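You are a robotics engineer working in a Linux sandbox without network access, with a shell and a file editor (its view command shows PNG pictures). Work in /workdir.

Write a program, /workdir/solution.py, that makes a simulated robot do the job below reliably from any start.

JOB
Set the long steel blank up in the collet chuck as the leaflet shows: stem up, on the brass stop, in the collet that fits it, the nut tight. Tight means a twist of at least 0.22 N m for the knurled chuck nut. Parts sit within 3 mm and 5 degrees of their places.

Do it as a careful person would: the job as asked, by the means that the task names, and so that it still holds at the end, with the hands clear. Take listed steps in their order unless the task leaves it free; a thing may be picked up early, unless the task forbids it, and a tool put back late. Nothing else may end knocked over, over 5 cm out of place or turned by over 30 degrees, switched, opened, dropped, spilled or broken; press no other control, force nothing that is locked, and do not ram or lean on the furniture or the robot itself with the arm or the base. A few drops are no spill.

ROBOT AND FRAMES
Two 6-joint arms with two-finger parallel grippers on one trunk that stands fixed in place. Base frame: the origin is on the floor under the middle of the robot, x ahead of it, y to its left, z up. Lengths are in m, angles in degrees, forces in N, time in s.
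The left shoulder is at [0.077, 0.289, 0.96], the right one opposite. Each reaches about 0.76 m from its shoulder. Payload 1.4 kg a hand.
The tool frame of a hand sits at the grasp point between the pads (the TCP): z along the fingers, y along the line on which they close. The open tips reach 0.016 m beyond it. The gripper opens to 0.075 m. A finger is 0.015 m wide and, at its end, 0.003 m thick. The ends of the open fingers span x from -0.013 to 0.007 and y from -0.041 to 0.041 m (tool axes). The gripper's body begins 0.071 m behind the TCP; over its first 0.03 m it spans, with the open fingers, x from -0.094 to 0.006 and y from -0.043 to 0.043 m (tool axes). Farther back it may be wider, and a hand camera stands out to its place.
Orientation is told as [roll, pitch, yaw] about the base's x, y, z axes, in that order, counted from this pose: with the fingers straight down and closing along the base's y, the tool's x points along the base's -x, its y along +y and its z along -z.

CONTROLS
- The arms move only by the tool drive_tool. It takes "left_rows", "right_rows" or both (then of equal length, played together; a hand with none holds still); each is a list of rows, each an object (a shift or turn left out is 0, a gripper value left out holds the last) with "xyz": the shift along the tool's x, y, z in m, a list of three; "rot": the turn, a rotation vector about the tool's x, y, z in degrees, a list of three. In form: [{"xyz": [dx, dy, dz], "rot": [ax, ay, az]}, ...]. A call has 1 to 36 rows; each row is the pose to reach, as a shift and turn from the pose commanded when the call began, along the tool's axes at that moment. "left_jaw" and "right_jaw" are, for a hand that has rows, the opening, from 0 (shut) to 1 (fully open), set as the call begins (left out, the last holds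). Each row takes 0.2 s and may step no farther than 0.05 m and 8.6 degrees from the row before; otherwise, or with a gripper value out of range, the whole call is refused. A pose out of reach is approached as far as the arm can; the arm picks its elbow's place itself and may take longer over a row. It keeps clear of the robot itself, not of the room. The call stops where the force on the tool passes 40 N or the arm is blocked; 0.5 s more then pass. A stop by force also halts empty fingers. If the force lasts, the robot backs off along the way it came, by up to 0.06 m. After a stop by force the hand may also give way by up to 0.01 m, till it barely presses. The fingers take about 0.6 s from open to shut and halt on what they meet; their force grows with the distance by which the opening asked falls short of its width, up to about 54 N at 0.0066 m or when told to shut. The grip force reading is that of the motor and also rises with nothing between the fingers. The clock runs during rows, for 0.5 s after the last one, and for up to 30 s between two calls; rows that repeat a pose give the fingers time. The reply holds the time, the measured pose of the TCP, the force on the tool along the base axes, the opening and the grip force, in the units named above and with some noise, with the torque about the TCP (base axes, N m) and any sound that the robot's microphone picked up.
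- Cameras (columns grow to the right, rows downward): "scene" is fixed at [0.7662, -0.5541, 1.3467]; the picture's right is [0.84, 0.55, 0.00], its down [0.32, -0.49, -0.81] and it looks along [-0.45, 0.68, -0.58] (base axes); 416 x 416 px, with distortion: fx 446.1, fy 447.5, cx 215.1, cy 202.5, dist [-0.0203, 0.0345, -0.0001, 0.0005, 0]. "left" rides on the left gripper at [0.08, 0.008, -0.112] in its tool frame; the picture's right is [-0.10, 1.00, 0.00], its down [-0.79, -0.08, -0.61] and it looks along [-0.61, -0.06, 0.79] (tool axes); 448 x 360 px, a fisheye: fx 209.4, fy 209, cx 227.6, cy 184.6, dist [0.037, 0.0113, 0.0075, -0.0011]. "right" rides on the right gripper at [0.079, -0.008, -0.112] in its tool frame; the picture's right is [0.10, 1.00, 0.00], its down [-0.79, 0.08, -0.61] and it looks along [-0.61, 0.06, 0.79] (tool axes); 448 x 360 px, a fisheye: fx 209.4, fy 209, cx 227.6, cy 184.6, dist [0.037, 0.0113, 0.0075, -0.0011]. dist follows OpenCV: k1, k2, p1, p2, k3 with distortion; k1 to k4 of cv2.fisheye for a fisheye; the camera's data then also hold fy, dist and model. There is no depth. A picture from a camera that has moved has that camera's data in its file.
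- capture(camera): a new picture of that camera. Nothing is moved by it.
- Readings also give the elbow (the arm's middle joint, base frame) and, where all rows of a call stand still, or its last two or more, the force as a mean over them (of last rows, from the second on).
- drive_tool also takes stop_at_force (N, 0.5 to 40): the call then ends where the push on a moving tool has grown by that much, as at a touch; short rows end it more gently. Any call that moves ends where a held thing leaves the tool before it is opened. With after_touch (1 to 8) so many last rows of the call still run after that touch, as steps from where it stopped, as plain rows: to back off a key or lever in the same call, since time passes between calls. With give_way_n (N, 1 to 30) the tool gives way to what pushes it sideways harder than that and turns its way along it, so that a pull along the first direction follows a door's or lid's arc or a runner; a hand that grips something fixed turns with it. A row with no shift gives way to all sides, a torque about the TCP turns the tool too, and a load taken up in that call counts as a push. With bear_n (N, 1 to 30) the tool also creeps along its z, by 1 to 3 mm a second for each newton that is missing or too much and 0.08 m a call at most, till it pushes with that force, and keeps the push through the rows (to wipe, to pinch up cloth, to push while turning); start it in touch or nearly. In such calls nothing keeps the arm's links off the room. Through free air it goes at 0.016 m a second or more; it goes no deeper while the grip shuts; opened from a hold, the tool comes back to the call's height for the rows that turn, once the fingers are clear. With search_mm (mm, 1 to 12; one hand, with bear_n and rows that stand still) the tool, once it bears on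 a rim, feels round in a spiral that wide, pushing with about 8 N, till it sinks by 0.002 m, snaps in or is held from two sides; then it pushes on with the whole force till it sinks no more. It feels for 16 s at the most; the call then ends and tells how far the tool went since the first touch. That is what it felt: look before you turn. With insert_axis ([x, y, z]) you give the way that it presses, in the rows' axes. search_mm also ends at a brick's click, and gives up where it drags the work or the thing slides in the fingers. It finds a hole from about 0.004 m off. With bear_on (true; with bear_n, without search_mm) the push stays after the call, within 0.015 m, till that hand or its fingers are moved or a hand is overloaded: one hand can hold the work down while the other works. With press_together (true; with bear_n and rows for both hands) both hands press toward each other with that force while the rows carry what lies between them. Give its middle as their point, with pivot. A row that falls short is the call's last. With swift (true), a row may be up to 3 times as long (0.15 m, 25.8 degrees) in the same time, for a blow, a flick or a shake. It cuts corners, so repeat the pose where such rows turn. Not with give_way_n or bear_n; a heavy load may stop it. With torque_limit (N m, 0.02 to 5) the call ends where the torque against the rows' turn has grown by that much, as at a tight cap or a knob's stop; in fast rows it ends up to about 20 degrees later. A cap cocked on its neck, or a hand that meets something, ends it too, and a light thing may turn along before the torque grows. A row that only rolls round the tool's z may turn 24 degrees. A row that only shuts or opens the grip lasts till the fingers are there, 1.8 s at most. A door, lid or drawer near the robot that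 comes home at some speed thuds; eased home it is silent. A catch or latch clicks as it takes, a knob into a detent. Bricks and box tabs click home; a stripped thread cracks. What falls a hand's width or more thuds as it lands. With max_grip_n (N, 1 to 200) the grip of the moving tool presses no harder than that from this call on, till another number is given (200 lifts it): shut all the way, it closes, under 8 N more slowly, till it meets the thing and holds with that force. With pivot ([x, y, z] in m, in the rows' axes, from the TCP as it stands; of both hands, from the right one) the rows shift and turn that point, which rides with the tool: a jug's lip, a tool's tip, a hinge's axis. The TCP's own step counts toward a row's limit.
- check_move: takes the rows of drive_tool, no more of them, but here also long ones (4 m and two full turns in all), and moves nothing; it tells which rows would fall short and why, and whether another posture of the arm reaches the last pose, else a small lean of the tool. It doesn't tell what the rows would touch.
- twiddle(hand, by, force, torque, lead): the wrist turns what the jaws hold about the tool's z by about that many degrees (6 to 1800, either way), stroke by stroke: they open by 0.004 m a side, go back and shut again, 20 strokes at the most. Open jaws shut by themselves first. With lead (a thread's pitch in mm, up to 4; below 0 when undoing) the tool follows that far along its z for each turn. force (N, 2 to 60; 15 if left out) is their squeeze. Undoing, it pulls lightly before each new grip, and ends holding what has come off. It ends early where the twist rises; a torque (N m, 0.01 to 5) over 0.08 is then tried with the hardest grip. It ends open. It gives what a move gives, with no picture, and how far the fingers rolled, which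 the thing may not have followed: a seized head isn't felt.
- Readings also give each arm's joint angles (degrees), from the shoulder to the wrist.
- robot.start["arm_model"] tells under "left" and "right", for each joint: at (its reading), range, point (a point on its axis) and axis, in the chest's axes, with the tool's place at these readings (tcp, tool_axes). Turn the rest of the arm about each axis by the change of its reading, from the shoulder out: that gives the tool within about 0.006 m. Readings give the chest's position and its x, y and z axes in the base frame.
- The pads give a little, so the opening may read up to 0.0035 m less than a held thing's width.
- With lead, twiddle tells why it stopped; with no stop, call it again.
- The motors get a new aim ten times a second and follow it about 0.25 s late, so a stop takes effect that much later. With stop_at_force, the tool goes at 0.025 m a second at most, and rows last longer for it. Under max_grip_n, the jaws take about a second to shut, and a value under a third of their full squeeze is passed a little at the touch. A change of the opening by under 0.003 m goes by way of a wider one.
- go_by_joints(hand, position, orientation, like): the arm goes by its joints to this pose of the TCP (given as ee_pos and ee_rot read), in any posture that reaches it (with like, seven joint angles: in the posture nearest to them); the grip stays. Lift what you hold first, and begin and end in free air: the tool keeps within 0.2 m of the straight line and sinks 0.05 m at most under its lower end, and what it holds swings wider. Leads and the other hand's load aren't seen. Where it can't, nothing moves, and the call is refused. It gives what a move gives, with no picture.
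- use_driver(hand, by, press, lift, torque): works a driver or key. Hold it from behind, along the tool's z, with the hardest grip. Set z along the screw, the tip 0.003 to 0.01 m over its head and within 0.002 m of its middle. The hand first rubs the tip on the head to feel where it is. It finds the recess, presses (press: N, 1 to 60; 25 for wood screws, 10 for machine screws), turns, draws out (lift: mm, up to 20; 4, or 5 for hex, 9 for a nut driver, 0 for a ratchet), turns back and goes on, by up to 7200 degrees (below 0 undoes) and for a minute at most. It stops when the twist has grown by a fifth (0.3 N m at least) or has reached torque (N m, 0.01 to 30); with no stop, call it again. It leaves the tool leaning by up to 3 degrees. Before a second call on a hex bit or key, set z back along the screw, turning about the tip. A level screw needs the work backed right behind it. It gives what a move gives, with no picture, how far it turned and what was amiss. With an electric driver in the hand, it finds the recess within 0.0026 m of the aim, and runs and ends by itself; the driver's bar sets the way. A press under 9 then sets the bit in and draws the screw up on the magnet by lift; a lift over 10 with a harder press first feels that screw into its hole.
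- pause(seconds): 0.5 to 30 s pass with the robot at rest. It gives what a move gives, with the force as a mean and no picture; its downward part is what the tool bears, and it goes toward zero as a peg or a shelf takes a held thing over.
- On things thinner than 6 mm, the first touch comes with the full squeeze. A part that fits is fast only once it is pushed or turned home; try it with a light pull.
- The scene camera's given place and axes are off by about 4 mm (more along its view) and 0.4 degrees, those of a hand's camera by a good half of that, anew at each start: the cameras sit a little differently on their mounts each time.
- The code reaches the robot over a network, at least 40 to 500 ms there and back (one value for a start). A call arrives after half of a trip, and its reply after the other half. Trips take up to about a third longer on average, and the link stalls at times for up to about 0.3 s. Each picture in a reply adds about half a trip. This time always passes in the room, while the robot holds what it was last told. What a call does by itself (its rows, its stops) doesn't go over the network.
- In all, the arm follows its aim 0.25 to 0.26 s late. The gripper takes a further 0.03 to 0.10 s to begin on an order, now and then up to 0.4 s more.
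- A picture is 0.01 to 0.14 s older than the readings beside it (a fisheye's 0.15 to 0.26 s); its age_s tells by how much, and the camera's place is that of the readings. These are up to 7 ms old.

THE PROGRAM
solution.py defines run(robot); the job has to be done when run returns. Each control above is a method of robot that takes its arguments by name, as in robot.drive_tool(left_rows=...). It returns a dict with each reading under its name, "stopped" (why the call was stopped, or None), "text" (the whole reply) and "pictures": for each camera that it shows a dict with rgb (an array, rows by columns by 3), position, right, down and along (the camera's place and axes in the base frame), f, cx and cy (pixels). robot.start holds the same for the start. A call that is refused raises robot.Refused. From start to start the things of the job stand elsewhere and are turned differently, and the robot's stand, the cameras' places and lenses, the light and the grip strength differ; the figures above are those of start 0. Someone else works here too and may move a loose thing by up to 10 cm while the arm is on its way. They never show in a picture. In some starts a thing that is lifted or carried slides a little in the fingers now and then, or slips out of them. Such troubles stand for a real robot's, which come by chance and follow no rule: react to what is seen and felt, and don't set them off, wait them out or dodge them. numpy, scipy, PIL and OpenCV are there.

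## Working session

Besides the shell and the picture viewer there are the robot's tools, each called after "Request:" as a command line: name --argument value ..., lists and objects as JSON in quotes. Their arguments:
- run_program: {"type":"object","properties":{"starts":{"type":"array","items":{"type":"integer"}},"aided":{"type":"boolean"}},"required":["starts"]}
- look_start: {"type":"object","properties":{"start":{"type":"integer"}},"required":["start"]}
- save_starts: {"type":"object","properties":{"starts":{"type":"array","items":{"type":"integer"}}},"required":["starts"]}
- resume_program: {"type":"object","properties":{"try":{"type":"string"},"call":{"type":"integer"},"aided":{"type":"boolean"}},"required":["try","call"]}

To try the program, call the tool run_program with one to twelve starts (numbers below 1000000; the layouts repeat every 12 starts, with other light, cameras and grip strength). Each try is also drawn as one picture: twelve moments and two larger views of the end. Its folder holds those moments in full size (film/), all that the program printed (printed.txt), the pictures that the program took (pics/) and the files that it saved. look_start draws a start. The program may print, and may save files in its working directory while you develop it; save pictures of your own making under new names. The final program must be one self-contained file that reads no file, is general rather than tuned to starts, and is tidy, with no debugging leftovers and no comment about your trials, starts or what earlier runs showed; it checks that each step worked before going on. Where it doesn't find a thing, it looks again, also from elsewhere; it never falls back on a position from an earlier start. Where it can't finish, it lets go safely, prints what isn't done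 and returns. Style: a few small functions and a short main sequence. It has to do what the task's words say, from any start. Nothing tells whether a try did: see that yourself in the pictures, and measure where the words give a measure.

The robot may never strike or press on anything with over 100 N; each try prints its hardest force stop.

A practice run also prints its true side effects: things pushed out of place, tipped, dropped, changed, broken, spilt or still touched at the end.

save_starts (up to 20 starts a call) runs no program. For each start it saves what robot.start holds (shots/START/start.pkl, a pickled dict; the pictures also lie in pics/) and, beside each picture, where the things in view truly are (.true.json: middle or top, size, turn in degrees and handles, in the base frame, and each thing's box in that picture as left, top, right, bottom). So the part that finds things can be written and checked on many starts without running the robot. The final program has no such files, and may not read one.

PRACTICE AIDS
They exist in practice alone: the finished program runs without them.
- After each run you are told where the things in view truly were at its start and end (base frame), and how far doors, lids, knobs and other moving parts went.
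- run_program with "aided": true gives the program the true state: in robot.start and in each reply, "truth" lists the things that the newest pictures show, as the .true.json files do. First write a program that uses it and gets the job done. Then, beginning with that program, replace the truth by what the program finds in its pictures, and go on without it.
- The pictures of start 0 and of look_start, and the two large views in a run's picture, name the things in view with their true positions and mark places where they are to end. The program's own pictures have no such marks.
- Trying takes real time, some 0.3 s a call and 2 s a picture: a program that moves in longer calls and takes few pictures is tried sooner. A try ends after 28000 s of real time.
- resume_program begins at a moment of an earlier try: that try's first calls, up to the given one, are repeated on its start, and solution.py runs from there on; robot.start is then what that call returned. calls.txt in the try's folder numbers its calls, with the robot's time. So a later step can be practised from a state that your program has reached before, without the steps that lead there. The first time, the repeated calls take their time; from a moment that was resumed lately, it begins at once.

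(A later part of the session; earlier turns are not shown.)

```bash
cd /workdir/dev; cat p1.py; cat dbg.py; cat t62.py
```

```text
"""Set the long steel blank up in the collet chuck: brass stop, collet, blank, nut."""
from itertools import product

import cv2
import numpy as np
from numpy.linalg import inv, norm
from scipy.spatial.transform import Rotation

MM, DEG = 0.001, np.pi / 180
X, Y, Z = np.eye(3)
BENCH, BOARD, MOUTH = 0.72, 0.01, 0.076


class Trouble(Exception):
    """A step did not work."""


class Lost(Trouble):
    """A part is no longer where it was."""


# ---------------------------------------------------------------- geometry

def pose(shift=(0, 0, 0), turn=(0, 0, 0)):
    """The 4 x 4 pose with this shift and this rotation vector."""
    frame = np.eye(4)
    frame[:3, :3], frame[:3, 3] = cv2.Rodrigues(np.array(turn, float))[0], shift
    return frame


def rotvec(frame):
    return Rotation.from_matrix(frame[:3, :3]).as_rotvec()


def placed(frame, points):
    return np.asarray(points) @ frame[:3, :3].T + frame[:3, 3]


def unit(vectors):
    return vectors / (norm(vectors, axis=-1, keepdims=True) + 1e-12)


def heading(angle):
    return np.stack([np.cos(angle), np.sin(angle), 0 * angle], -1)


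def turned_solid(*profile):
    """Points on a convex turned shape, given as (radius, height) pairs in mm."""
    return np.concatenate([r * heading(np.arange(0, 360, 7.5) * DEG) + z * Z for r, z in profile]) * MM


DOWN = pose(turn=np.pi * Y)


def hand_pose(point, yaw, lean):
    """Fingers down at the point, leaning forward by `lean` and closing on a level line."""
    return pose(point, yaw * Z) @ pose(turn=-lean * Y) @ DOWN


# ---------------------------------------------------------------- the robot's build

UPPER_ARM, FOREARM, WRIST_DROP, HAND = 0.264, np.array([-0.06, 0, 0.245]), 0.074, np.array([0.044, 0, 0.1663])
STRAIGHT = np.arctan2(-FOREARM[0], FOREARM[2])
JOINT_RANGE = np.array([[-100, -60, 24, -88, -88, -118], [100, 118, 170, 86, 88, 118]]) * DEG
JAW = 0.075
FINGER = np.array([[-57, 1.9, -43.6], [-6.5, 0, 15.5], [5.7, 0, 15.2], [6.1, 2.55, 15.6],
                   [6.1, 7.4, -11.8], [7.5, 25.5, -58.8]]) * MM


def links(sign, q):
    """The frames of the elbow, the wrist and the TCP at these joint angles."""
    elbow = pose([0.06, 0.3 * sign, 0.96], q[0] * Z) @ pose(0.02 * X, q[1] * Y) @ pose(UPPER_ARM * Z, q[2] * Y)
    wrist = elbow @ pose(FOREARM, (q[3] - np.pi) * Y)
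    return elbow, wrist, wrist @ pose(-WRIST_DROP * Z, q[4] * X) @ pose(turn=q[5] * Z) @ DOWN @ pose(HAND)


def joints(sign, tcp):
    """The joint angles for a pose of the TCP; out of reach, the elbow comes out straight."""
    x, y, z = placed(tcp, -HAND) - [0.06, 0.3 * sign, 0.96]
    swing = np.arctan2(y, x)
    rest = pose(turn=-swing * Z) @ tcp @ DOWN
    pitch = np.arctan2(rest[0, 2], rest[2, 2])
    out, up = np.hypot(x, y) - 0.02 + WRIST_DROP * np.sin(pitch), z + WRIST_DROP * np.cos(pitch)
    fore = norm(FOREARM)
    bend = np.arccos(np.clip((out ** 2 + up ** 2 - UPPER_ARM ** 2 - fore ** 2) / (2 * UPPER_ARM * fore), -1, 1))
    shoulder = np.arctan2(out, up) - np.arctan2(fore * np.sin(bend), UPPER_ARM + fore * np.cos(bend))
    elbow = bend + STRAIGHT
    return np.array([swing, shoulder, elbow, pitch + np.pi - shoulder - elbow,
                     -np.arcsin(rest[1, 2]), np.arctan2(rest[1, 0], rest[1, 1])])


def joint_room(q):
    """How far the joints are from their limits; a millimetre of reach that is left counts as a degree."""
    reach = (UPPER_ARM + norm(FOREARM)) * (1 - np.cos((q[2] - STRAIGHT) / 2)) - 0.002
    return min((q - JOINT_RANGE[0]).min(), (JOINT_RANGE[1] - q).min(), reach / MM * DEG)


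def body_room(tcp):
    """How far the hand and its camera are from the robot's shoulders and the plate under them."""
    x, y, z = placed(tcp, [[0.087, 0, -0.121], [-0.01, 0.05, -0.08], [-0.01, -0.05, -0.08], [-0.07, 0, -0.15]]).T
    return np.minimum(np.maximum(x - 0.185, z - 0.925), np.maximum(np.hypot(x - 0.06, abs(y) - 0.3) - 0.085, z - 1.08)).min()


# ---------------------------------------------------------------- estimation

class Belief:
    """A Kalman filter over named quantities: the errors of the arms and the places of things."""

    def __init__(self):
        self.mean, self.cov, self.slots = np.zeros(0), np.zeros((0, 0)), {}

    def __getitem__(self, name):
        return self.mean[self.slots[name]]

    def __contains__(self, name):
        return name in self.slots

    def spread(self, name):
        return self.cov[np.ix_(self.slots[name], self.slots[name])]

    def put(self, name, mean, sigma):
        """Start a quantity afresh."""
        if name not in self:
            self.slots[name] = len(self.mean) + np.arange(len(mean))
            self.mean, self.cov = np.pad(self.mean, (0, len(mean))), np.pad(self.cov, (0, len(mean)))
        self.loosen(name, sigma, keep=0)
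        self.mean[self.slots[name]] = mean

    def loosen(self, name, sigma, keep=1):
        """Scale a quantity by `keep` and let it drift by `sigma`."""
        at, scale = self.slots[name], np.ones(len(self.mean))
        scale[at] = keep
        self.mean, self.cov = self.mean * scale, self.cov * np.outer(scale, scale)
        self.cov[at, at] += np.square(sigma)

    def update(self, names, misfit, trust=1):
        """Take in measurements. misfit() gives a row for each, in sigmas; outliers lose their weight."""
        at = np.concatenate([self.slots[name] for name in names])
        prior = self.mean.copy()
        for tolerance in (60, 20, 8, 4, 3, 3):
            miss, slopes = misfit(), []
            for i in at:
                self.mean[i] += 1e-6
                slopes.append((misfit() - miss) / 1e-6)
                self.mean[i] -= 1e-6
            weight = trust / np.sqrt(1 + (miss ** 2).sum(1, keepdims=True) / tolerance ** 2)
            slope = (slopes * weight).reshape(len(at), -1).T
            spread = self.cov[:, at] @ slope.T
            gain = spread @ inv(slope @ spread[at] + np.eye(miss.size))
            self.mean = prior + gain @ (slope @ (self.mean - prior)[at] - (miss * weight).ravel())
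        self.cov = self.cov - gain @ spread.T
        self.cov = (self.cov + self.cov.T) / 2


# ---------------------------------------------------------------- pictures

BRIGHT, RED, YELLOW, BLUE = np.float32([[0.7, 0.3, 0], [1, -0.7, -0.3], [0.8, 0.2, -1], [-0.8, -0.2, 1]])
ANY_TINT = np.transpose([BRIGHT, RED])


def is_green(r, g, b):
    return (g > 1.08 * r) & (g > 1.08 * b) & (g > 30)


def is_teal(r, g, b):
    return (b > 1.17 * r) & (g > 1.1 * r) & (b > 0.98 * g) & (b < 1.35 * g)


def is_white(r, g, b):
    return (r > 115) & (g < 1.08 * r)


def is_steel(r, g, b):
    return (r > 75) & (g < 1.08 * r) & (b > 0.8 * r)


def is_brass(r, g, b):
    return (r > 1.4 * b) & (g > 1.4 * b) & (g > 0.65 * r)


def is_red(r, g, b):
    return (r > 1.12 * g) & (r - g > 3.5 * (g - b)) & (r > 1.15 * b) & (r > 60)


def is_black(r, g, b):
    return (r < 64) & (g < 60) & (g < 1.12 * r + 5)


def is_grey(r, g, b):
    return (r < 115) & (g < 1.06 * r) & (b < 1.25 * r)


def is_plastic(r, g, b):
    return (r > 1.6 * g) & (g > 1.4 * b) | (b > 1.8 * r) & (b > 1.4 * g)


class View:
    """A picture, balanced on the green of the bench, and the way from places to its pixels."""

    def __init__(self, picture, arm=None):
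        self.lens, self.arm = picture, arm
        self.given = np.eye(4)
        self.given[:3] = np.transpose([picture[key] for key in ("right", "down", "along", "position")])
        rgb = np.float32(picture["rgb"])
        r, g, b = cv2.split(cv2.blur(rgb, (5, 5)) + 4)
        bench = rgb[(g * g > 1.25 * r * b) & (g > 35)]
        self.rgb = rgb * np.float32([95, 112, 95]) / np.median(bench, 0) if len(bench) > 500 else rgb
        self.open = cv2.erode(np.uint8(r + g + b > 18), np.ones((3, 3)), borderValue=0)
        if arm:
            self.q, self.width = arm.q, arm.width
            self.open = cv2.circle(self.open * 0, (round(picture["cx"]), round(picture["cy"])), 238, 1, -1)
            for piece in arm.pieces():
                corners = cv2.convexHull(np.int32(self.pixels(piece, arm.mount()).round()))
                cv2.fillConvexPoly(self.open, corners, 0)
            self.open = cv2.erode(self.open, np.ones((3, 3)), borderValue=0)

    def hand(self):
        return self.arm.tcp(self.q)

    def camera(self):
        return self.hand() @ self.arm.mount() if self.arm else self.given

    def pixels(self, points, camera=None):
        x, y, z = np.moveaxis(placed(inv(self.camera() if camera is None else camera), points), -1, 0)
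        lens, radius = self.lens, np.hypot(x, y) + 1e-9
        fisheye = lens.get("model") == "fisheye"
        ideal = np.arctan2(radius, z) if fisheye else radius / np.maximum(z, 0.01)
        terms = enumerate(lens.get("dist", [])[:4 if fisheye else 2], 1)
        scale = ideal * (1 + sum(k * ideal ** (2 * n) for n, k in terms)) / radius
        return np.stack([lens["cx"] + lens["f"] * x * scale, lens["cy"] + lens.get("fy", lens["f"]) * y * scale], -1)

    def at(self, pixels):
        """The colours at an array of pixels; NaN where the camera sees nothing or its own hand."""
        table = np.resize(np.float32(pixels), (pixels.size // 512 + 1, 256, 2))
        colours = cv2.remap(self.rgb, table, None, cv2.INTER_CUBIC)
        colours[cv2.remap(self.open, table, None, cv2.INTER_NEAREST) == 0] = np.nan
        return np.resize(colours, (*pixels.shape[:-1], 3))

    def tone(self, tint, pixels, floor=20):
        """How much of a tint there is at these pixels; with a low floor, shade only adds a constant."""
        return np.log((np.maximum(self.at(pixels), 0) + floor) / (80 + floor)) @ tint * (80 + floor)

    def colours(self, points):
        return np.moveaxis(self.at(self.pixels(points)) + 4, -1, 0)

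    def shows(self, test, points):
        return test(*self.colours(points))


def grid(centre, half, step):
    ticks = np.arange(-round(half / step), round(half / step) + 1) * step
    return centre + ticks[:, None, None] * X + ticks[None, :, None] * Y


def share(mask, inner, outer, step):
    """For each cell of a grid, the share of the ring round it in which the mask holds."""
    radius = norm(grid(0, outer, step), axis=2)
    ring = np.float32((radius >= inner) & (radius <= outer))
    return cv2.filter2D(np.float32(mask), -1, ring / ring.sum(), borderType=cv2.BORDER_CONSTANT)


def summit(before, top, after):
    """Where the parabola through three evenly spaced values has its top."""
    return np.clip(0.5 * (before - after) / np.minimum(before - 2 * top + after, -1e-6), -1, 1)


# name: tint, inner and outer radius, darkness of the middle, height
RINGS = {"chuck": (BRIGHT, 2.0 * MM, 4.9 * MM, 0.9, BENCH + 12.5 * MM),
         "yellow ring": (YELLOW, 5 * MM, 10.7 * MM, 0, BENCH + 46.3 * MM),
         "blue ring": (BLUE, 4 * MM, 10.7 * MM, 0, BENCH + 46.3 * MM),
         "collet seat": (BRIGHT, 10.2 * MM, 13.7 * MM, 0, BENCH + 17.7 * MM),
         "stop seat": (BRIGHT, 8.5 * MM, 12.2 * MM, 0, BENCH + 14.9 * MM)}
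BOLTS = np.array([[-41, -32.5, 0], [41, -32.5, 0], [41, 32.5, 0], [-41, 32.5, 0]]) * MM


def ring_matches(view, name, centre, reach, step=0.5 * MM):
    """Where, near a place, the view shows a level ring of this kind: (likeness, place), the best first."""
    tint, inner, outer, dark, height = RINGS[name]
    radius = norm(grid(0, outer + 2.5 * MM, step), axis=2)
    disc = np.float32(radius <= outer + 2.2 * MM)
    ring = np.float32((1 + dark) * np.tanh((radius - inner) / (0.9 * MM)) - np.tanh((radius - outer) / (0.9 * MM)))
    ring = (ring - np.average(ring, weights=disc)) * disc
    places = grid(np.r_[centre[:2], height], reach + outer + 2.5 * MM, step)
    patch = view.tone(tint, view.pixels(places))
    hidden, patch = np.float32(np.isnan(patch)), np.nan_to_num(patch)
    if dark:  # tone down glints, and bring out the middle that a soft lens blurs
        patch = np.minimum(patch, 55)
        patch = 2.5 * patch - 1.5 * cv2.GaussianBlur(patch, (0, 0), 1.2 * MM / step)
    fit, total, squares, hidden = (cv2.matchTemplate(a, b, cv2.TM_CCORR) for a, b in
                                   ((patch, ring), (patch, disc), (patch ** 2, disc), (hidden, disc)))
    like = fit / norm(ring) / np.sqrt(abs(squares - total ** 2 / disc.sum()) + 25 * disc.sum())
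    peaks = (like == cv2.dilate(like, np.ones((7, 7)))) & (like > 0.6) & (hidden < 0.5)
    found = [(like[i, j], places[i + len(disc) // 2, j + len(disc) // 2]
              + step * (summit(*like[i - 1:i + 2, j]) * X + summit(*like[i, j - 1:j + 2]) * Y))
             for i, j in np.argwhere(peaks[1:-1, 1:-1]) + 1]
    return sorted(found, key=lambda match: -match[0])


def steepest(image, pixels, normals, reach):
    """The steepest fall of an image along each normal, or of a colour image the steepest change: place, steepness."""
    steps = np.arange(-reach - 1.5, reach + 1.51, 0.5)
    profile = image(pixels[:, None] + steps[:, None] * normals[:, None])
    fall = profile[:, :-4] + profile[:, 1:-3] - profile[:, 3:-1] - profile[:, 4:]
    fall = (fall if fall.ndim == 2 else norm(fall, axis=2)) / 3
    rows, best = np.arange(len(fall)), np.nan_to_num(fall[:, 1:-1]).argmax(1) + 1
    offset = steps[best + 2] + 0.5 * summit(fall[rows, best - 1], fall[rows, best], fall[rows, best + 1])
    return pixels + np.nan_to_num(offset)[:, None] * normals, np.where(abs(offset) < reach, fall[rows, best], 0)


# ---- development wrapper
import pickle as _pickle, time as _time, traceback as _tb
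np.set_printoptions(suppress=True, linewidth=220, precision=2)
DBG = {'log': [], 'out': [], 'truth': {}}
def log(*a): DBG['out'].append(f"[{len(DBG['log'])}] " + ' '.join(' '.join(str(x).split()) for x in a))
class _Rec:
    def __init__(s, robot):
        s.robot, s.start, s.Refused = robot, robot.start, robot.Refused
        DBG['truth'].update({t['name']: t for t in robot.start.get('truth', [])})
    def __getattr__(s, name):
        def call(**kw):
            r = getattr(s.robot, name)(**kw)
            DBG['log'].append([name, kw, r])
            DBG['truth'].update({t['name']: t for t in r.get('truth', [])})
            extra = [l for l in r['text'].split('\n') if not l.startswith(('left', 'right', 'chest', 'clock', 'taken', 'stops so far'))]
            if r['stopped'] or extra: log('   !', name, r['stopped'], extra)
            return r
        return call
_register = Bench.register
def _reg(self, view, seen):
    px = view.pixels(list(seen.values())); P = lambda: view.pixels(np.array([p for _, p in self.landmarks()])[list(seen)])
    a = norm(P() - px, axis=1); t = view.hand(); _register(self, view, seen); d = view.hand()
    DBG['log'][-1][2]['seen'] = ([self.landmarks()[i][0] for i in seen], list(seen), px)
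    log('  reg', view.arm.side[0], ''.join(map(str, seen)), a.max().round(1), norm(P() - px, axis=1).max().round(1), ((d[:3, 3] - t[:3, 3]) * 1000).round(1))
Bench.register = _reg
_look = Bench.look
def _lk(self, arm):
    v = _look(self, arm); DBG['log'][-1][2]['est'] = dict(q=v.q, width=v.width, hand=v.hand(), mount=arm.mount(), chuck=self.belief['chuck'], belief=(self.belief.mean.copy(), self.belief.cov.copy(), dict(self.belief.slots)))
    return v
Bench.look = _lk
TN = {'stop': 'depth stop', 'collet': 'red-ringed collet', 'blank': 'long steel blank', 'nut': 'knurled chuck nut'}
def tr(n):
    t = DBG['truth'].get(TN[n]); return t and f"{n}:{np.round(np.array(t['centre']) * 1000)} tilt {t['tilt']} yaw {t['yaw']}"
def log_truth(): log('truth', *[tr(n) for n in TN])
def note_fit(view, part, found, points, share, miss, which):
    DBG['last'] = (found, points, miss, which)
    f = part.frame(); DBG['log'][-1][2].setdefault('fits', []).append((part.name, f, found, view.pixels(placed(f, points)), view.pixels(placed(f, part.length / 2 * Z)), share))
    log('  fit', part.name, round(share, 2), 'mid', (placed(f, part.length / 2 * Z) * 1000).round(1), 'd', (part.belief[part.name][:5] / [MM, MM, MM, DEG, DEG]).round(1), 'swell', part.belief[part.name + ' swell'].round(1), tr(part.name))
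def note_held(bench, part):
    t = DBG['truth'].get(TN[part.name]); c = DBG['truth'].get('collet board')
    if not t: return
    ch = placed(pose(c['centre'], c['yaw'] * DEG * Z), [0.160, -0.054, 0]); f = part.frame()
    e = placed(f, part.length / 2 * Z) - bench.chuck(0) - (t['centre'] - np.r_[ch[:2], BENCH])
    log('  held', part.name, 'err', (e * 1000).round(1), 'tilt', round(np.degrees(np.arccos(f[2, 2])), 1), t['tilt'], 'foot', ((part.foot() - bench.chuck(0)) * 1000).round(1))
_run = run
def run(robot):
    DBG.update(log=[], out=[], truth={}); t = _time.process_time()
    try: _run(_Rec(robot))
    except Exception as e: DBG['out'].append(_tb.format_exc()); print('CRASH', repr(e)[:200])
    log('cpu', _time.process_time() - t)
    open('out.txt', 'w').write('\n'.join(DBG['out']) + '\n')
    _pickle.dump((robot.start, DBG['log']), open('log.pkl', 'wb'))
from off import *
import re
rows=[]
for f in sorted(glob.glob('/workdir/runs/0[23]*/log.pkl')):
    run=f.split('/')[-2]
    if run[:3] not in('029','032','033','035','036','037'): continue
    s,L=pickle.load(open(f,'rb')); T=open(f[:-7]+'out.txt').read()
    p=re.search(r'\[(\d+)\] plan blank (\w)\w+ (\S+)',T)
    if not p: continue
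    m=re.search(r'\[(\d+)\] insert (\w+) \[([^]]*)\]',T[p.end():]); k=int(m[1])
    if 'LOST' in T[p.end():p.end()+m.end()]: continue
    r=L[k-2][2]; fr=r['fits'][-1][1]; ch=np.r_[r['est']['chuck'][:2],BENCH]
    C=[t['centre'][:2] for n,kw,rr in L[-60:] for t in rr.get('truth',[]) if t['name'] in (TN['nut'],TN['blank'],TN['collet'])]
    tb=[t for t in r['truth'] if t['name']==TN['blank']]
    if not tb: continue
    e=(placed(fr,0.0425*Z)-ch-(tb[0]['centre']-np.r_[np.mean(C,0),BENCH]))*1000
    y=r['est']['hand'][:3,1]; fw=np.cross(y,Z)
    rows.append((p[2],int(p[3]),run[:3]+run[9:],(e@fw).round(1),(e@y).round(1),e[2].round(1),'SLID' in T[p.end():p.end()+m.end()],m[2]=='True',float(m[3].split()[2]),r.get('seen',[0,[]])[1]))
for r in sorted(rows): print(*[x if not isinstance(x,bool) else ('SB'[i-6] if x else '-') for i,x in enumerate(r)])
for a in 'lr': E=np.array([r[3:6] for r in rows if r[0]==a]); print(a,E.mean(0),E.std(0))
```

```bash
cd /workdir/dev; cat p2.py
```

```text
# ---------------------------------------------------------------- arms

OUT_OF_REACH = "out of reach"


def row_count(move, shift, turn):
    return int(max(norm(move[:3, 3]) / shift, norm(rotvec(move)) / turn)) + 1


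class Arm:
    """An arm. Its poses are the true ones: the readings, corrected by the errors learnt from pictures."""

    PLAY = np.array([0.07, 0.06, 0.06, 0.1, 0.1, 0.12]) * DEG
    BACKLASH = 0.127 * DEG

    def __init__(self, robot, belief, side):
        self.robot, self.belief, self.side, self.sign = robot, belief, side, 1 if side == "left" else -1
        self.shoulder = np.array([0.06, 0.3 * self.sign, 0.96])
        self.errors = [side + kind for kind in (" offsets", " sag", " play", " mount", " shoulder")]
        sigmas = (np.array([1.2, 1.8, 1.5, 2.5, 2.5, 2.5]) * DEG, np.full(3, 0.2 * DEG), self.PLAY,
                  np.array([2.2, 1.5, 2.4, 3, 3, 3]) * MM, np.array([6, 6, 2]) * MM)
        for name, sigma in zip(self.errors, sigmas):
            belief.put(name, 0 * sigma, sigma)
        self.q = self.shortfall = np.zeros(6)
        self.note(robot.start)
        self.given_mount = inv(self.reading) @ View(robot.start["pictures"][side]).given
        self.seen_at, self.sightings, self.calibrated, self.held = self.q, 0, False, None

    def note(self, reply, swings=()):
        """Keep the readings of a reply. The first joint trails its motor, which came by way of `swings`."""
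        turn = Rotation.from_euler("xyz", reply[self.side + "_ee_rot"], degrees=True).as_rotvec()
        self.reading = pose(reply[self.side + "_ee_pos"], turn) @ DOWN
        q, swing = joints(self.sign, self.reading), self.q[0]
        for motor in [motor for motor in swings if abs(motor - q[0]) > 0.5 * DEG] + [q[0]]:
            swing = np.clip(swing, motor - self.BACKLASH, motor + self.BACKLASH)
        self.q, self.width = np.r_[swing, q[1:]], reply[self.side + "_grip_width"]
        self.force = np.array(reply.get(self.side + "_mean force", reply[self.side + "_contact_force"]))
        self.torque = np.array(reply[self.side + "_wrist_torque"])
        return reply["stopped"] or OUT_OF_REACH * (OUT_OF_REACH in reply["text"])

    def error(self, q):
        """How far the joints truly are from these readings: offsets, play, and sag and slack under gravity."""
        offsets, sag, play = (self.belief[name] for name in self.errors[:3])
        levers = np.sin(np.cumsum(q[1:4]))
        slack = self.BACKLASH * np.tanh([14 * levers[2], -6 * q[4]])
        return offsets + play + np.r_[0, (sag + 0.33 * DEG) * levers, 0, 0] + np.r_[0, 0, 0, slack, 0]

    def tcp(self, q=None):
        q = self.q if q is None else q
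        return pose(self.belief[self.errors[4]]) @ links(self.sign, q + self.error(q))[2]

    def readings_at(self, tcp):
        q = joints(self.sign, pose(-self.belief[self.errors[4]]) @ tcp)
        return q - self.error(q - self.error(q))

    def room(self, tcp):
        """How far the joints are from their limits at a pose; a millimetre from the robot's body counts as a degree."""
        q = self.readings_at(tcp)
        return min(joint_room(q), joint_room(q + self.error(q)) + 6 * DEG, body_room(tcp) / MM * DEG)

    def mount(self):
        shift, turn = self.belief[self.errors[3]].reshape(2, 3)
        return pose(shift) @ self.given_mount @ pose(turn=turn)

    def pieces(self):
        """The convex pieces of the hand that its camera sees, in the tool frame."""
        finger = np.r_[FINGER, [[0.007, 0.025, -0.073], [-0.08, 0, -0.073]]] + self.width / 2 * Y
        body = [[x, y * side, z] for x, y, z in ((0.006, 0.06, -0.068), (-0.03, 0.06, -0.058), (-0.01, 0.03, -0.14))
                for side in (-1, 0, 1)]
        return [finger[1:5], finger[1:5] * [1, -1, 1], finger[[0, 1, 4, 5, 6, 7]],
                finger[[0, 1, 4, 5, 6, 7]] * [1, -1, 1], np.array(body)]

    def spheres(self, tcp, width):
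        """Spheres (x, y, z, radius) that cover the arm's end, its load and its camera's line of sight."""
        elbow, wrist, _ = links(self.sign, joints(self.sign, tcp))
        finger = np.array([[3, 1, 13, 3], [-4, 1, 13, 3], [3, 2, 3, 4], [-13, 2, 3, 4], [2, 3, -10, 5], [-23, 3, -10, 5],
                           [0, 6, -25, 7], [-34, 6, -25, 7], [-4, 10, -43, 10], [-45, 10, -43, 10],
                           [-7, 13, -64, 15], [-33, 13, -64, 15], [-59, 13, -64, 15], [-84, 13, -64, 15]]) * MM
        finger[:, 1] += width / 2
        body = np.array([[x, y, -80, 20] for x in (-14, -44, -76) for y in (-26, 0, 26)]
                        + [[x, 4 * self.sign, -120, 12] for x in (5, 25, 45, 65)]
                        + [[-44, 0, -120, 34], [-44, 0, -165, 38], [87, 8 * self.sign, -121, 20]]
                        + [[x, x / 10 * self.sign, -1.4 * x, 3] for x in (26, 42, 58)]) * MM
        spheres = np.r_[finger, finger * [1, -1, 1, 1], body]
        if self.held:
            spheres = np.r_[spheres, np.c_[placed(self.held.anchor, self.held.rim_spheres), np.full(12, 0.004)]]
        spheres[:, :3] = placed(tcp, spheres[:, :3])
        forearm = np.linspace(elbow[:3, 3], wrist[:3, 3], 4)
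        return np.r_[spheres, np.c_[np.r_[forearm, placed(wrist, [[0.065, 0, -WRIST_DROP]])], np.full(5, 0.05)]]

    def drive(self, poses, width=None, **options):
        """Go through these poses; tell why the move was stopped, if it was."""
        way = np.array([self.q + self.shortfall])
        for q in map(self.readings_at, poses):
            count = row_count(inv(links(self.sign, way[-1])[2]) @ links(self.sign, q)[2], 0.04, 8 * DEG)
            way = np.r_[way, np.linspace(way[-1], q, count + 1)[1:]][:37]
        steps = [inv(links(self.sign, way[0])[2]) @ links(self.sign, q)[2] for q in way[1:]]
        rows = [{"xyz": step[:3, 3].tolist(), "rot": (rotvec(step) / DEG).tolist()} for step in steps]
        if width is not None:
            options[self.side + "_jaw"] = float(np.clip(width / JAW, 0, 1))
        stopped = self.note(self.robot.drive_tool(**{self.side + "_rows": rows}, **options), way[:, 0])
        behind = np.r_[(way[-1] - self.q)[:5], 0]
        self.shortfall = behind * (not stopped and abs(behind).max() > 1.8 * DEG)
        self.check_grip(stopped)
        return stopped

    def check_grip(self, stopped=""):
        if self.held and (self.width < 1.3 * self.held.radius or "left the tool" in stopped):
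            part = self.let_go()
            part.fallen = True
            raise Lost(f"the {part.name} slipped out of the fingers")

    def let_go(self):
        """Open the fingers from what they hold."""
        part, self.held = self.held, None
        part.put(part.frame(), LOOSE)
        self.drive([self.tcp()] * 2, 2 * part.radius + 0.012)
        return part

    def line(self, goal, step):
        """The poses on the straight way to a goal."""
        start = self.tcp()
        way = inv(start) @ goal
        count = min(row_count(way, step, 6 * DEG), 30)
        return [start @ pose(way[:3, 3] * t, rotvec(way) * t) for t in np.linspace(0, 1, count + 1)[1:]]

    def shift(self, way, step, **options):
        return self.drive(self.line(pose(way) @ self.tcp(), step), **options)

    def ascent(self, tcp):
        """The poses above a pose, 2 cm apart, drawn in toward the shoulder where the reach asks for it."""
        way, inward = [tcp], -heading(self.readings_at(tcp)[0])
        for lift in np.arange(0.01, BENCH + 0.28 - tcp[2, 3], 0.01):
            tries = [pose(0.01 * Z + back * inward) @ way[-1] for back in (0, 0.004, 0.008, 0.013, 0.021) if back < lift]
            raised = max(tries, key=lambda raised: round(min(self.room(raised) / DEG, 7)))
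            way.append(raised if self.room(raised) > min(self.room(tcp) - DEG, 5 * DEG) else way[-1])
        return way[::2]

    def view(self):
        """A new picture from this hand, at rest."""
        self.note(self.robot.pause(seconds=0.5))
        self.check_grip()
        keep = np.exp(-abs(self.q - self.seen_at).max() / (30 * DEG) - 0.06)
        self.belief.loosen(self.errors[2], self.PLAY * np.sqrt(1 - keep ** 2), keep)
        self.seen_at = self.q
        return View(self.robot.capture(camera=self.side)["pictures"][self.side], self)


# ---------------------------------------------------------------- the bench

class Bench:
    """What is known of the bench: its landmarks, the parts and what stands in the way."""

    def __init__(self, robot):
        self.robot, self.belief = robot, Belief()
        self.arms = [Arm(robot, self.belief, side) for side in ("left", "right")]
        self.views, self.posts, self.loose = [], {}, make_parts(self.belief)
        self.arm, self.leaflet = self.arms[0], None

    def chuck(self, height):
        return np.r_[self.belief["chuck"][:2], BENCH + height]

    def landmarks(self):
        marks = [("chuck", bolt) for bolt in placed(pose(self.chuck(0), self.belief["chuck"][2] * Z), BOLTS)]
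        marks += [(name, self.belief[name]) for name in list(RINGS)[1:] if name in self.belief]
        return [(name, np.r_[place[:2], RINGS[name][-1]]) for name, place in marks]

    def register(self, view, seen):
        """Correct the arm and the landmarks by the places at which a view shows landmarks {index: place}."""
        pixels = view.pixels(list(seen.values()))
        names = [self.landmarks()[i][0] for i in seen]
        view.arm.sightings += len(seen)
        sigma = np.array([[0.2 if name == "chuck" else 0.5 if "seat" in name else 0.3] for name in names])
        self.belief.update(view.arm.errors + sorted(set(names)), lambda: (
            view.pixels(np.array([place for _, place in self.landmarks()])[list(seen)]) - pixels) / sigma)

    def look(self, arm):
        """Take a picture from a hand and learn from the landmarks in it where the hand is."""
        view, matches = arm.view(), []
        reach = 0.008 if arm.calibrated else 0.012 if arm.sightings else 0.04
        for i, (name, place) in enumerate(self.landmarks()):
            sight = view.camera()[:3, 3] - place
            if sight[2] > (0.6 if "seat" in name else 0.35) * norm(sight):
                matches += [(i, found, found - place) for _, found in ring_matches(view, name, place, reach)[:1]]
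        alike = [{i: found for i, found, shift in matches if norm(shift - common) < 0.012} for _, _, common in matches]
        seen = max(alike, key=len, default={})
        if len(seen) > (0 if arm.sightings else 2):
            self.register(view, seen)
        self.views.append(view)
        return view

    def vacant(self, places):
        """Which of these places are before the leaflet and not taken by something that stands there."""
        vacant = placed(inv(self.leaflet), places)[..., 0] < 0.008
        for x, y, radius, top in sum(self.posts.values(), []):
            vacant &= (norm(places[..., :2] - [x, y], axis=-1) > radius + 0.004) | (top < BENCH + 0.02)
        return vacant

    def clearance(self, spheres, but=()):
        """The least distance of these spheres from the bench and what stands on it."""
        centres, radii = spheres[:, :3], spheres[:, 3]
        gaps = [centres[:, 2] - BENCH + np.where(radii > 0.011, -0.008, 0.015)]
        if self.leaflet is not None:
            gaps.append(-placed(inv(self.leaflet), centres)[:, 0] - 0.008 * (radii > 0.011))
        parts = {part.name: part.posts() for part in self.loose if part.anchor is not None and not part.holder}
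        for name, posts in {**self.posts, **parts}.items():
            for x, y, radius, top in posts if name not in but else ():
                beside, above = np.hypot(centres[:, 0] - x, centres[:, 1] - y) - radius, centres[:, 2] - top
                gaps.append(np.where(np.minimum(beside, above) > 0, np.hypot(beside, above), np.maximum(beside, above)))
        return (np.min(gaps, 0) - radii).min()


def route(bench, arm, goal, width):
    """The way to a goal, up, across and down, that keeps clear of things with the least lift."""
    options, ascents = [], (arm.ascent(arm.tcp()), arm.ascent(goal))
    for height, fold in [(height, 0) for height in np.arange(0.04, 0.29, 0.04)] + [(0.12, 20), (0.2, 20)]:
        up, down = (way[:1] + [tcp for tcp in way[1:] if tcp[2, 3] < BENCH + height] for way in ascents)
        ends = arm.readings_at(up[-1]), arm.readings_at(down[-1])
        count = int((abs(ends[1] - ends[0]).sum() / DEG + 3 * fold) / 7.5) + 2
        across = np.linspace(*ends, count) + np.outer(np.sin(np.linspace(0, np.pi, count)), [0, -fold, fold, 0, 0, 0]) * DEG
        way = up[1:] + [arm.tcp(q) for q in across[1:-1]] + down[::-1]
        gaps = np.array([min(bench.clearance(arm.spheres(tcp, max(width, arm.width))), 4 * body_room(tcp)) for tcp in way])
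        options.append(((np.maximum(0, 1 - gaps / 0.04) ** 4).sum() + height / 5 + fold / 400, way))
    return min(options, key=lambda option: option[0])[1]


def travel(bench, arm, goal, width=None):
    """Take a hand to a goal through free air; from where the arm falls short, the way is planned anew."""
    for _ in range(4):
        way, stopped = route(bench, arm, goal, width or 0), ""
        for first in range(0, len(way), 17):
            stopped = stopped or arm.drive(way[first:first + 17], width if first == 0 else None)
        if stopped != OUT_OF_REACH:
            break
    if stopped:
        raise Trouble(f"the arm was stopped on its way ({stopped})")


def park(bench, arm):
    travel(bench, arm, hand_pose([0.19, 0.4 * arm.sign, 1.0], 20 * DEG * arm.sign, 0))


def strain(bench, arm, tcp, width, but=(), roomy=0.02, slack=0):
    """How awkward a pose is: 0 with room to spare, infinite out of reach or in collision."""
    room = arm.room(tcp)
    gap = bench.clearance(arm.spheres(tcp, width), but) + slack if room > 0 else -1
    return np.inf if gap < 0 else max(0, 1 - room / (12 * DEG)) ** 2 + 3 * max(0, 1 - gap / roomy) ** 2


def vantage(bench, arm, point, yaw, lean, back=0.12):
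    """A pose from which the hand looks at a point, as near to this yaw and lean as it can."""
    def cost(option):
        return strain(bench, arm, option[1], JAW, roomy=0.06) + option[0]

    options = [(abs(a) / 40 + abs(b * DEG - lean) / (20 * DEG), hand_pose(point, yaw + a * DEG, b * DEG) @ pose(-back * Z))
               for a in range(-90, 91, 15) for b in range(0, 51, 10)]
    best = min(options, key=cost)
    return best[1] if cost(best) < np.inf else None


# ---------------------------------------------------------------- finding things

def chuck_candidates(views):
    """Places that look like the chuck's teal plate on the green bench, the likeliest first."""
    step = 4 * MM
    places, score = grid([0.45, 0, BENCH + 0.012], 0.64, step)[85:-75], 0
    for view in views:
        sight = view.camera()[:3, 3] - places
        teal = view.shows(is_teal, places) & (sight[..., 2] > 0.5 * norm(sight, axis=2))
        like = share(teal, 0.02, 0.046, step) * (1 - share(teal, 0.062, 0.08, step)) ** 4
        like *= share(view.shows(is_green, places), 0.06, 0.08, step)
        score = score + (0.5 * cv2.dilate(like, np.ones((15, 15))) + 0.1 * like if view.arm else like)
    for _ in range(4):
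        best = places[np.unravel_index(score.argmax(), score.shape)]
        if score.max() > 0.15:
            yield best
        score[norm(places - best, axis=2) < 0.09] = 0


def find_leaflet(views, chuck):
    """The frame of the leaflet's face, x pointing into it; its foot runs along the bench's front edge."""
    depths, best = np.arange(-0.16, 0.34, 0.003), (0.5, None)
    for angle in np.arange(-80, 81) * DEG:
        places = np.r_[chuck[:2], BENCH + 0.002] + depths[:, None, None] * heading(angle)
        places = places + np.arange(-0.2, 0.25, 0.01)[:, None] * heading(angle - np.pi / 2)
        green, white = (np.array([view.shows(test, places) for view in views]) for test in (is_green, is_white))
        foot = (green[:, :-4] & white[:, 4:]).any(0).mean(1) * (depths[2:-2] > 0.12)
        front = (~green[:, :-4] & green[:, 4:]).any(0).mean(1) * (depths[2:-2] < -0.04)
        foot = np.convolve(foot, [0.3, 0.4, 0.3], "same")
        if foot.max() + front.max() / 2 > best[0]:
            best = foot.max() + front.max() / 2, pose(places[foot.argmax() + 2, 20], angle * Z)
    return None if best[1] is None else best[1] @ pose(turn=20 * DEG * Y)


def find_bolts(view, near):
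    """The turn of the chuck's plate and the places of its bolts {index: place}, if the view shows three."""
    found = ring_matches(view, "chuck", near, 0.1, 0.6 * MM)[:14]
    best = (0, None)
    for a, b in ((a, b) for _, a in found for _, b in found if abs(norm(a - b) - 2 * BOLTS[1, 0]) < 0.01):
        turn = np.arctan2(*(b - a)[1::-1])
        corners = placed(pose(a, turn * Z), (BOLTS - BOLTS[0]) * norm(a - b) / (2 * BOLTS[1, 0]))
        bolts = {i: match for i in range(4) for match in found[::-1] if norm(match[1] - corners[i]) < 0.007}
        score = sum(like for like, _ in bolts.values())
        if len(bolts) > 2 and score > best[0] and view.shows(is_teal, grid(corners.mean(0), 0.04, 0.004)).mean() > 0.1:
            best = score, (turn, {i: bolts[i][1] for i in bolts})
    return best[1]


def fit_mount(arm, views):
    """Learn where the camera sits from the outline of the open fingers."""
    light = cv2.GaussianBlur(np.mean([view.rgb @ BRIGHT for view in views], 0), (0, 0), 0.7)
    sides = np.diff(FINGER, axis=0)
    spots = np.r_[np.linspace(0.35, 0.95, 8), 1.3, 1.6, 2.4, 2.5, 2.6, np.linspace(3.15, 3.85, 6), np.linspace(4.1, 4.7, 8)]
    along = sides[spots.astype(int)]
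    points = FINGER[spots.astype(int)] + along * (spots % 1)[:, None] + JAW / 2 * Y
    points, along = np.r_[points, points * [1, -1, 1]], np.r_[along, along * [-1, 1, -1]]

    def pixels(shift=0):
        return views[0].pixels(points + shift * along, arm.mount())

    for reach, sigma in ((9, 4), (4, 2), (2, 0.4)):
        normals = unit(pixels(0.01) - pixels()) @ [[0, -1], [1, 0]]
        image = -np.log(light + 10) if reach > 2 else -light
        found, _ = steepest(lambda at: cv2.remap(image, np.float32(at), None, cv2.INTER_CUBIC), pixels(), normals, reach)
        arm.belief.update(arm.errors[3:], lambda: ((pixels() - found) * normals).sum(1, keepdims=True) / sigma)


def bearing(arm, point):
    return np.arctan2(point[1] - 0.3 * arm.sign, point[0] - 0.06)


def sight_chuck(bench, arm, near):
    """Look for the chuck's bolts near a place; if they are there, tie this arm to them."""
    for turn, lean, aside in ((0, 0, 0.03), (40, 0, 0.03), (-40, 0, 0.03), (20, 0, 0.05), (-20, 0, 0.05), (0, 10, -0.02)):
        point = near + aside * heading(bearing(arm, near))
        goal = vantage(bench, arm, point, bearing(arm, near) + turn * DEG, lean * DEG, 0.14)
        if goal is None:
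            continue
        travel(bench, arm, goal, JAW)
        view = arm.view()
        found = find_bolts(view, near)
        if found:
            bench.belief.put("chuck", np.r_[near[:2], found[0]], [0.015, 0.015, 0.2])
            bench.register(view, found[1])
            bench.views.append(view)
            return True
    return False


def find_rings(bench):
    """Take the coloured rings and the empty seats on the grey boards as further landmarks."""
    def is_new(view, place):
        board = np.r_[place[:2], BENCH + BOARD] + turned_solid((24, 0))
        return view.shows(is_grey, board).mean() > 0.4 and all(norm(place - mark) > 0.03 for _, mark in bench.landmarks())

    for name in [name for name in list(RINGS)[1:] if name not in bench.belief]:
        found = [(like, place) for view in bench.views[-3:]
                 for like, place in ring_matches(view, name, bench.chuck(0), 0.26, 1.3 * MM)[:4] if like > 0.75 and is_new(view, place)]
        votes = [sum(like for like, other in found if norm(other - place) < 0.005) for _, place in found]
        if max(votes, default=0) > 1.6:
            bench.belief.put(name, found[np.argmax(votes)][1][:2], 0.005)


def calibrate(bench, arm):
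    """Look at the chuck and its surroundings from several sides, to learn the errors of an arm."""
    for turn, lean, aside in ((35, 0, 0), (70, 0, 0.04), (40, 20, 0.08), (0, 35, 0), (-35, 15, 0.06), (-70, 0, 0), (0, 15, 0.08)):
        yaw = bearing(arm, bench.chuck(0)) + arm.sign * turn * DEG
        goal = vantage(bench, arm, bench.chuck(0.012) + aside * heading(yaw), yaw, lean * DEG, 0.13)
        if goal is not None:
            travel(bench, arm, goal, JAW)
            bench.look(arm)
            find_rings(bench)
    fit_mount(arm, [view for view in bench.views if view.arm is arm])
    arm.calibrated = arm.sightings > 10


def find_posts(bench):
    """Upright cylinders (x, y, radius, top) round the chuck, the spare collets and the hose parts."""
    places = grid(bench.chuck(0.035), 0.42, 0.006)
    plastic = sum(view.shows(is_plastic, places) for view in bench.views)
    seen = sum(view.shows(lambda r, g, b: r == r, places) for view in bench.views)
    hoses = []
    for place in places[(plastic > 0.7 * seen) & (seen > 1) & (placed(inv(bench.leaflet), places)[..., 0] < -0.01)]:
        if all(norm(place[:2] - post[:2]) > 0.01 for post in hoses):
            hoses.append((*place[:2], 0.012, BENCH + 0.068))
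    marks = [(x, y, 0.014, z) for _, (x, y, z) in bench.landmarks()]
    if "collet seat" in bench.belief and "blue ring" in bench.belief:
        marks.append((*2 * bench.belief["collet seat"] - bench.belief["blue ring"], 0.014, BENCH + 0.046))
    return {"hoses": hoses, "marks": marks,
            "chuck": [(*bench.chuck(0)[:2], radius, BENCH + top) for radius, top in ((0.031, 0.032), (0.023, 0.052))],
            "nose": [(*bench.chuck(0)[:2], 0.015, BENCH + MOUTH)]}


def survey(bench):
    views = [View(bench.robot.start["pictures"][arm.side], arm) for arm in bench.arms]
    for arm in bench.arms:
        park(bench, arm)
    scene = View(bench.robot.capture(camera="scene")["pictures"]["scene"])
    for near in chuck_candidates(views + [scene]):
        if bench.leaflet is None:
            bench.leaflet = find_leaflet([scene], near)
        arm = bench.arm = bench.arms[0 if near[1] > -0.02 else 1]
        bench.posts["all"] = [(*near[:2], 0.5, BENCH + 0.1)]
        if sight_chuck(bench, arm, near):
            calibrate(bench, arm)
            bench.posts = find_posts(bench)
            for part in bench.loose:
                locate(bench, bench.views, part, 0.3)
            return
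        park(bench, arm)
    raise Trouble("the chuck was not found")
```

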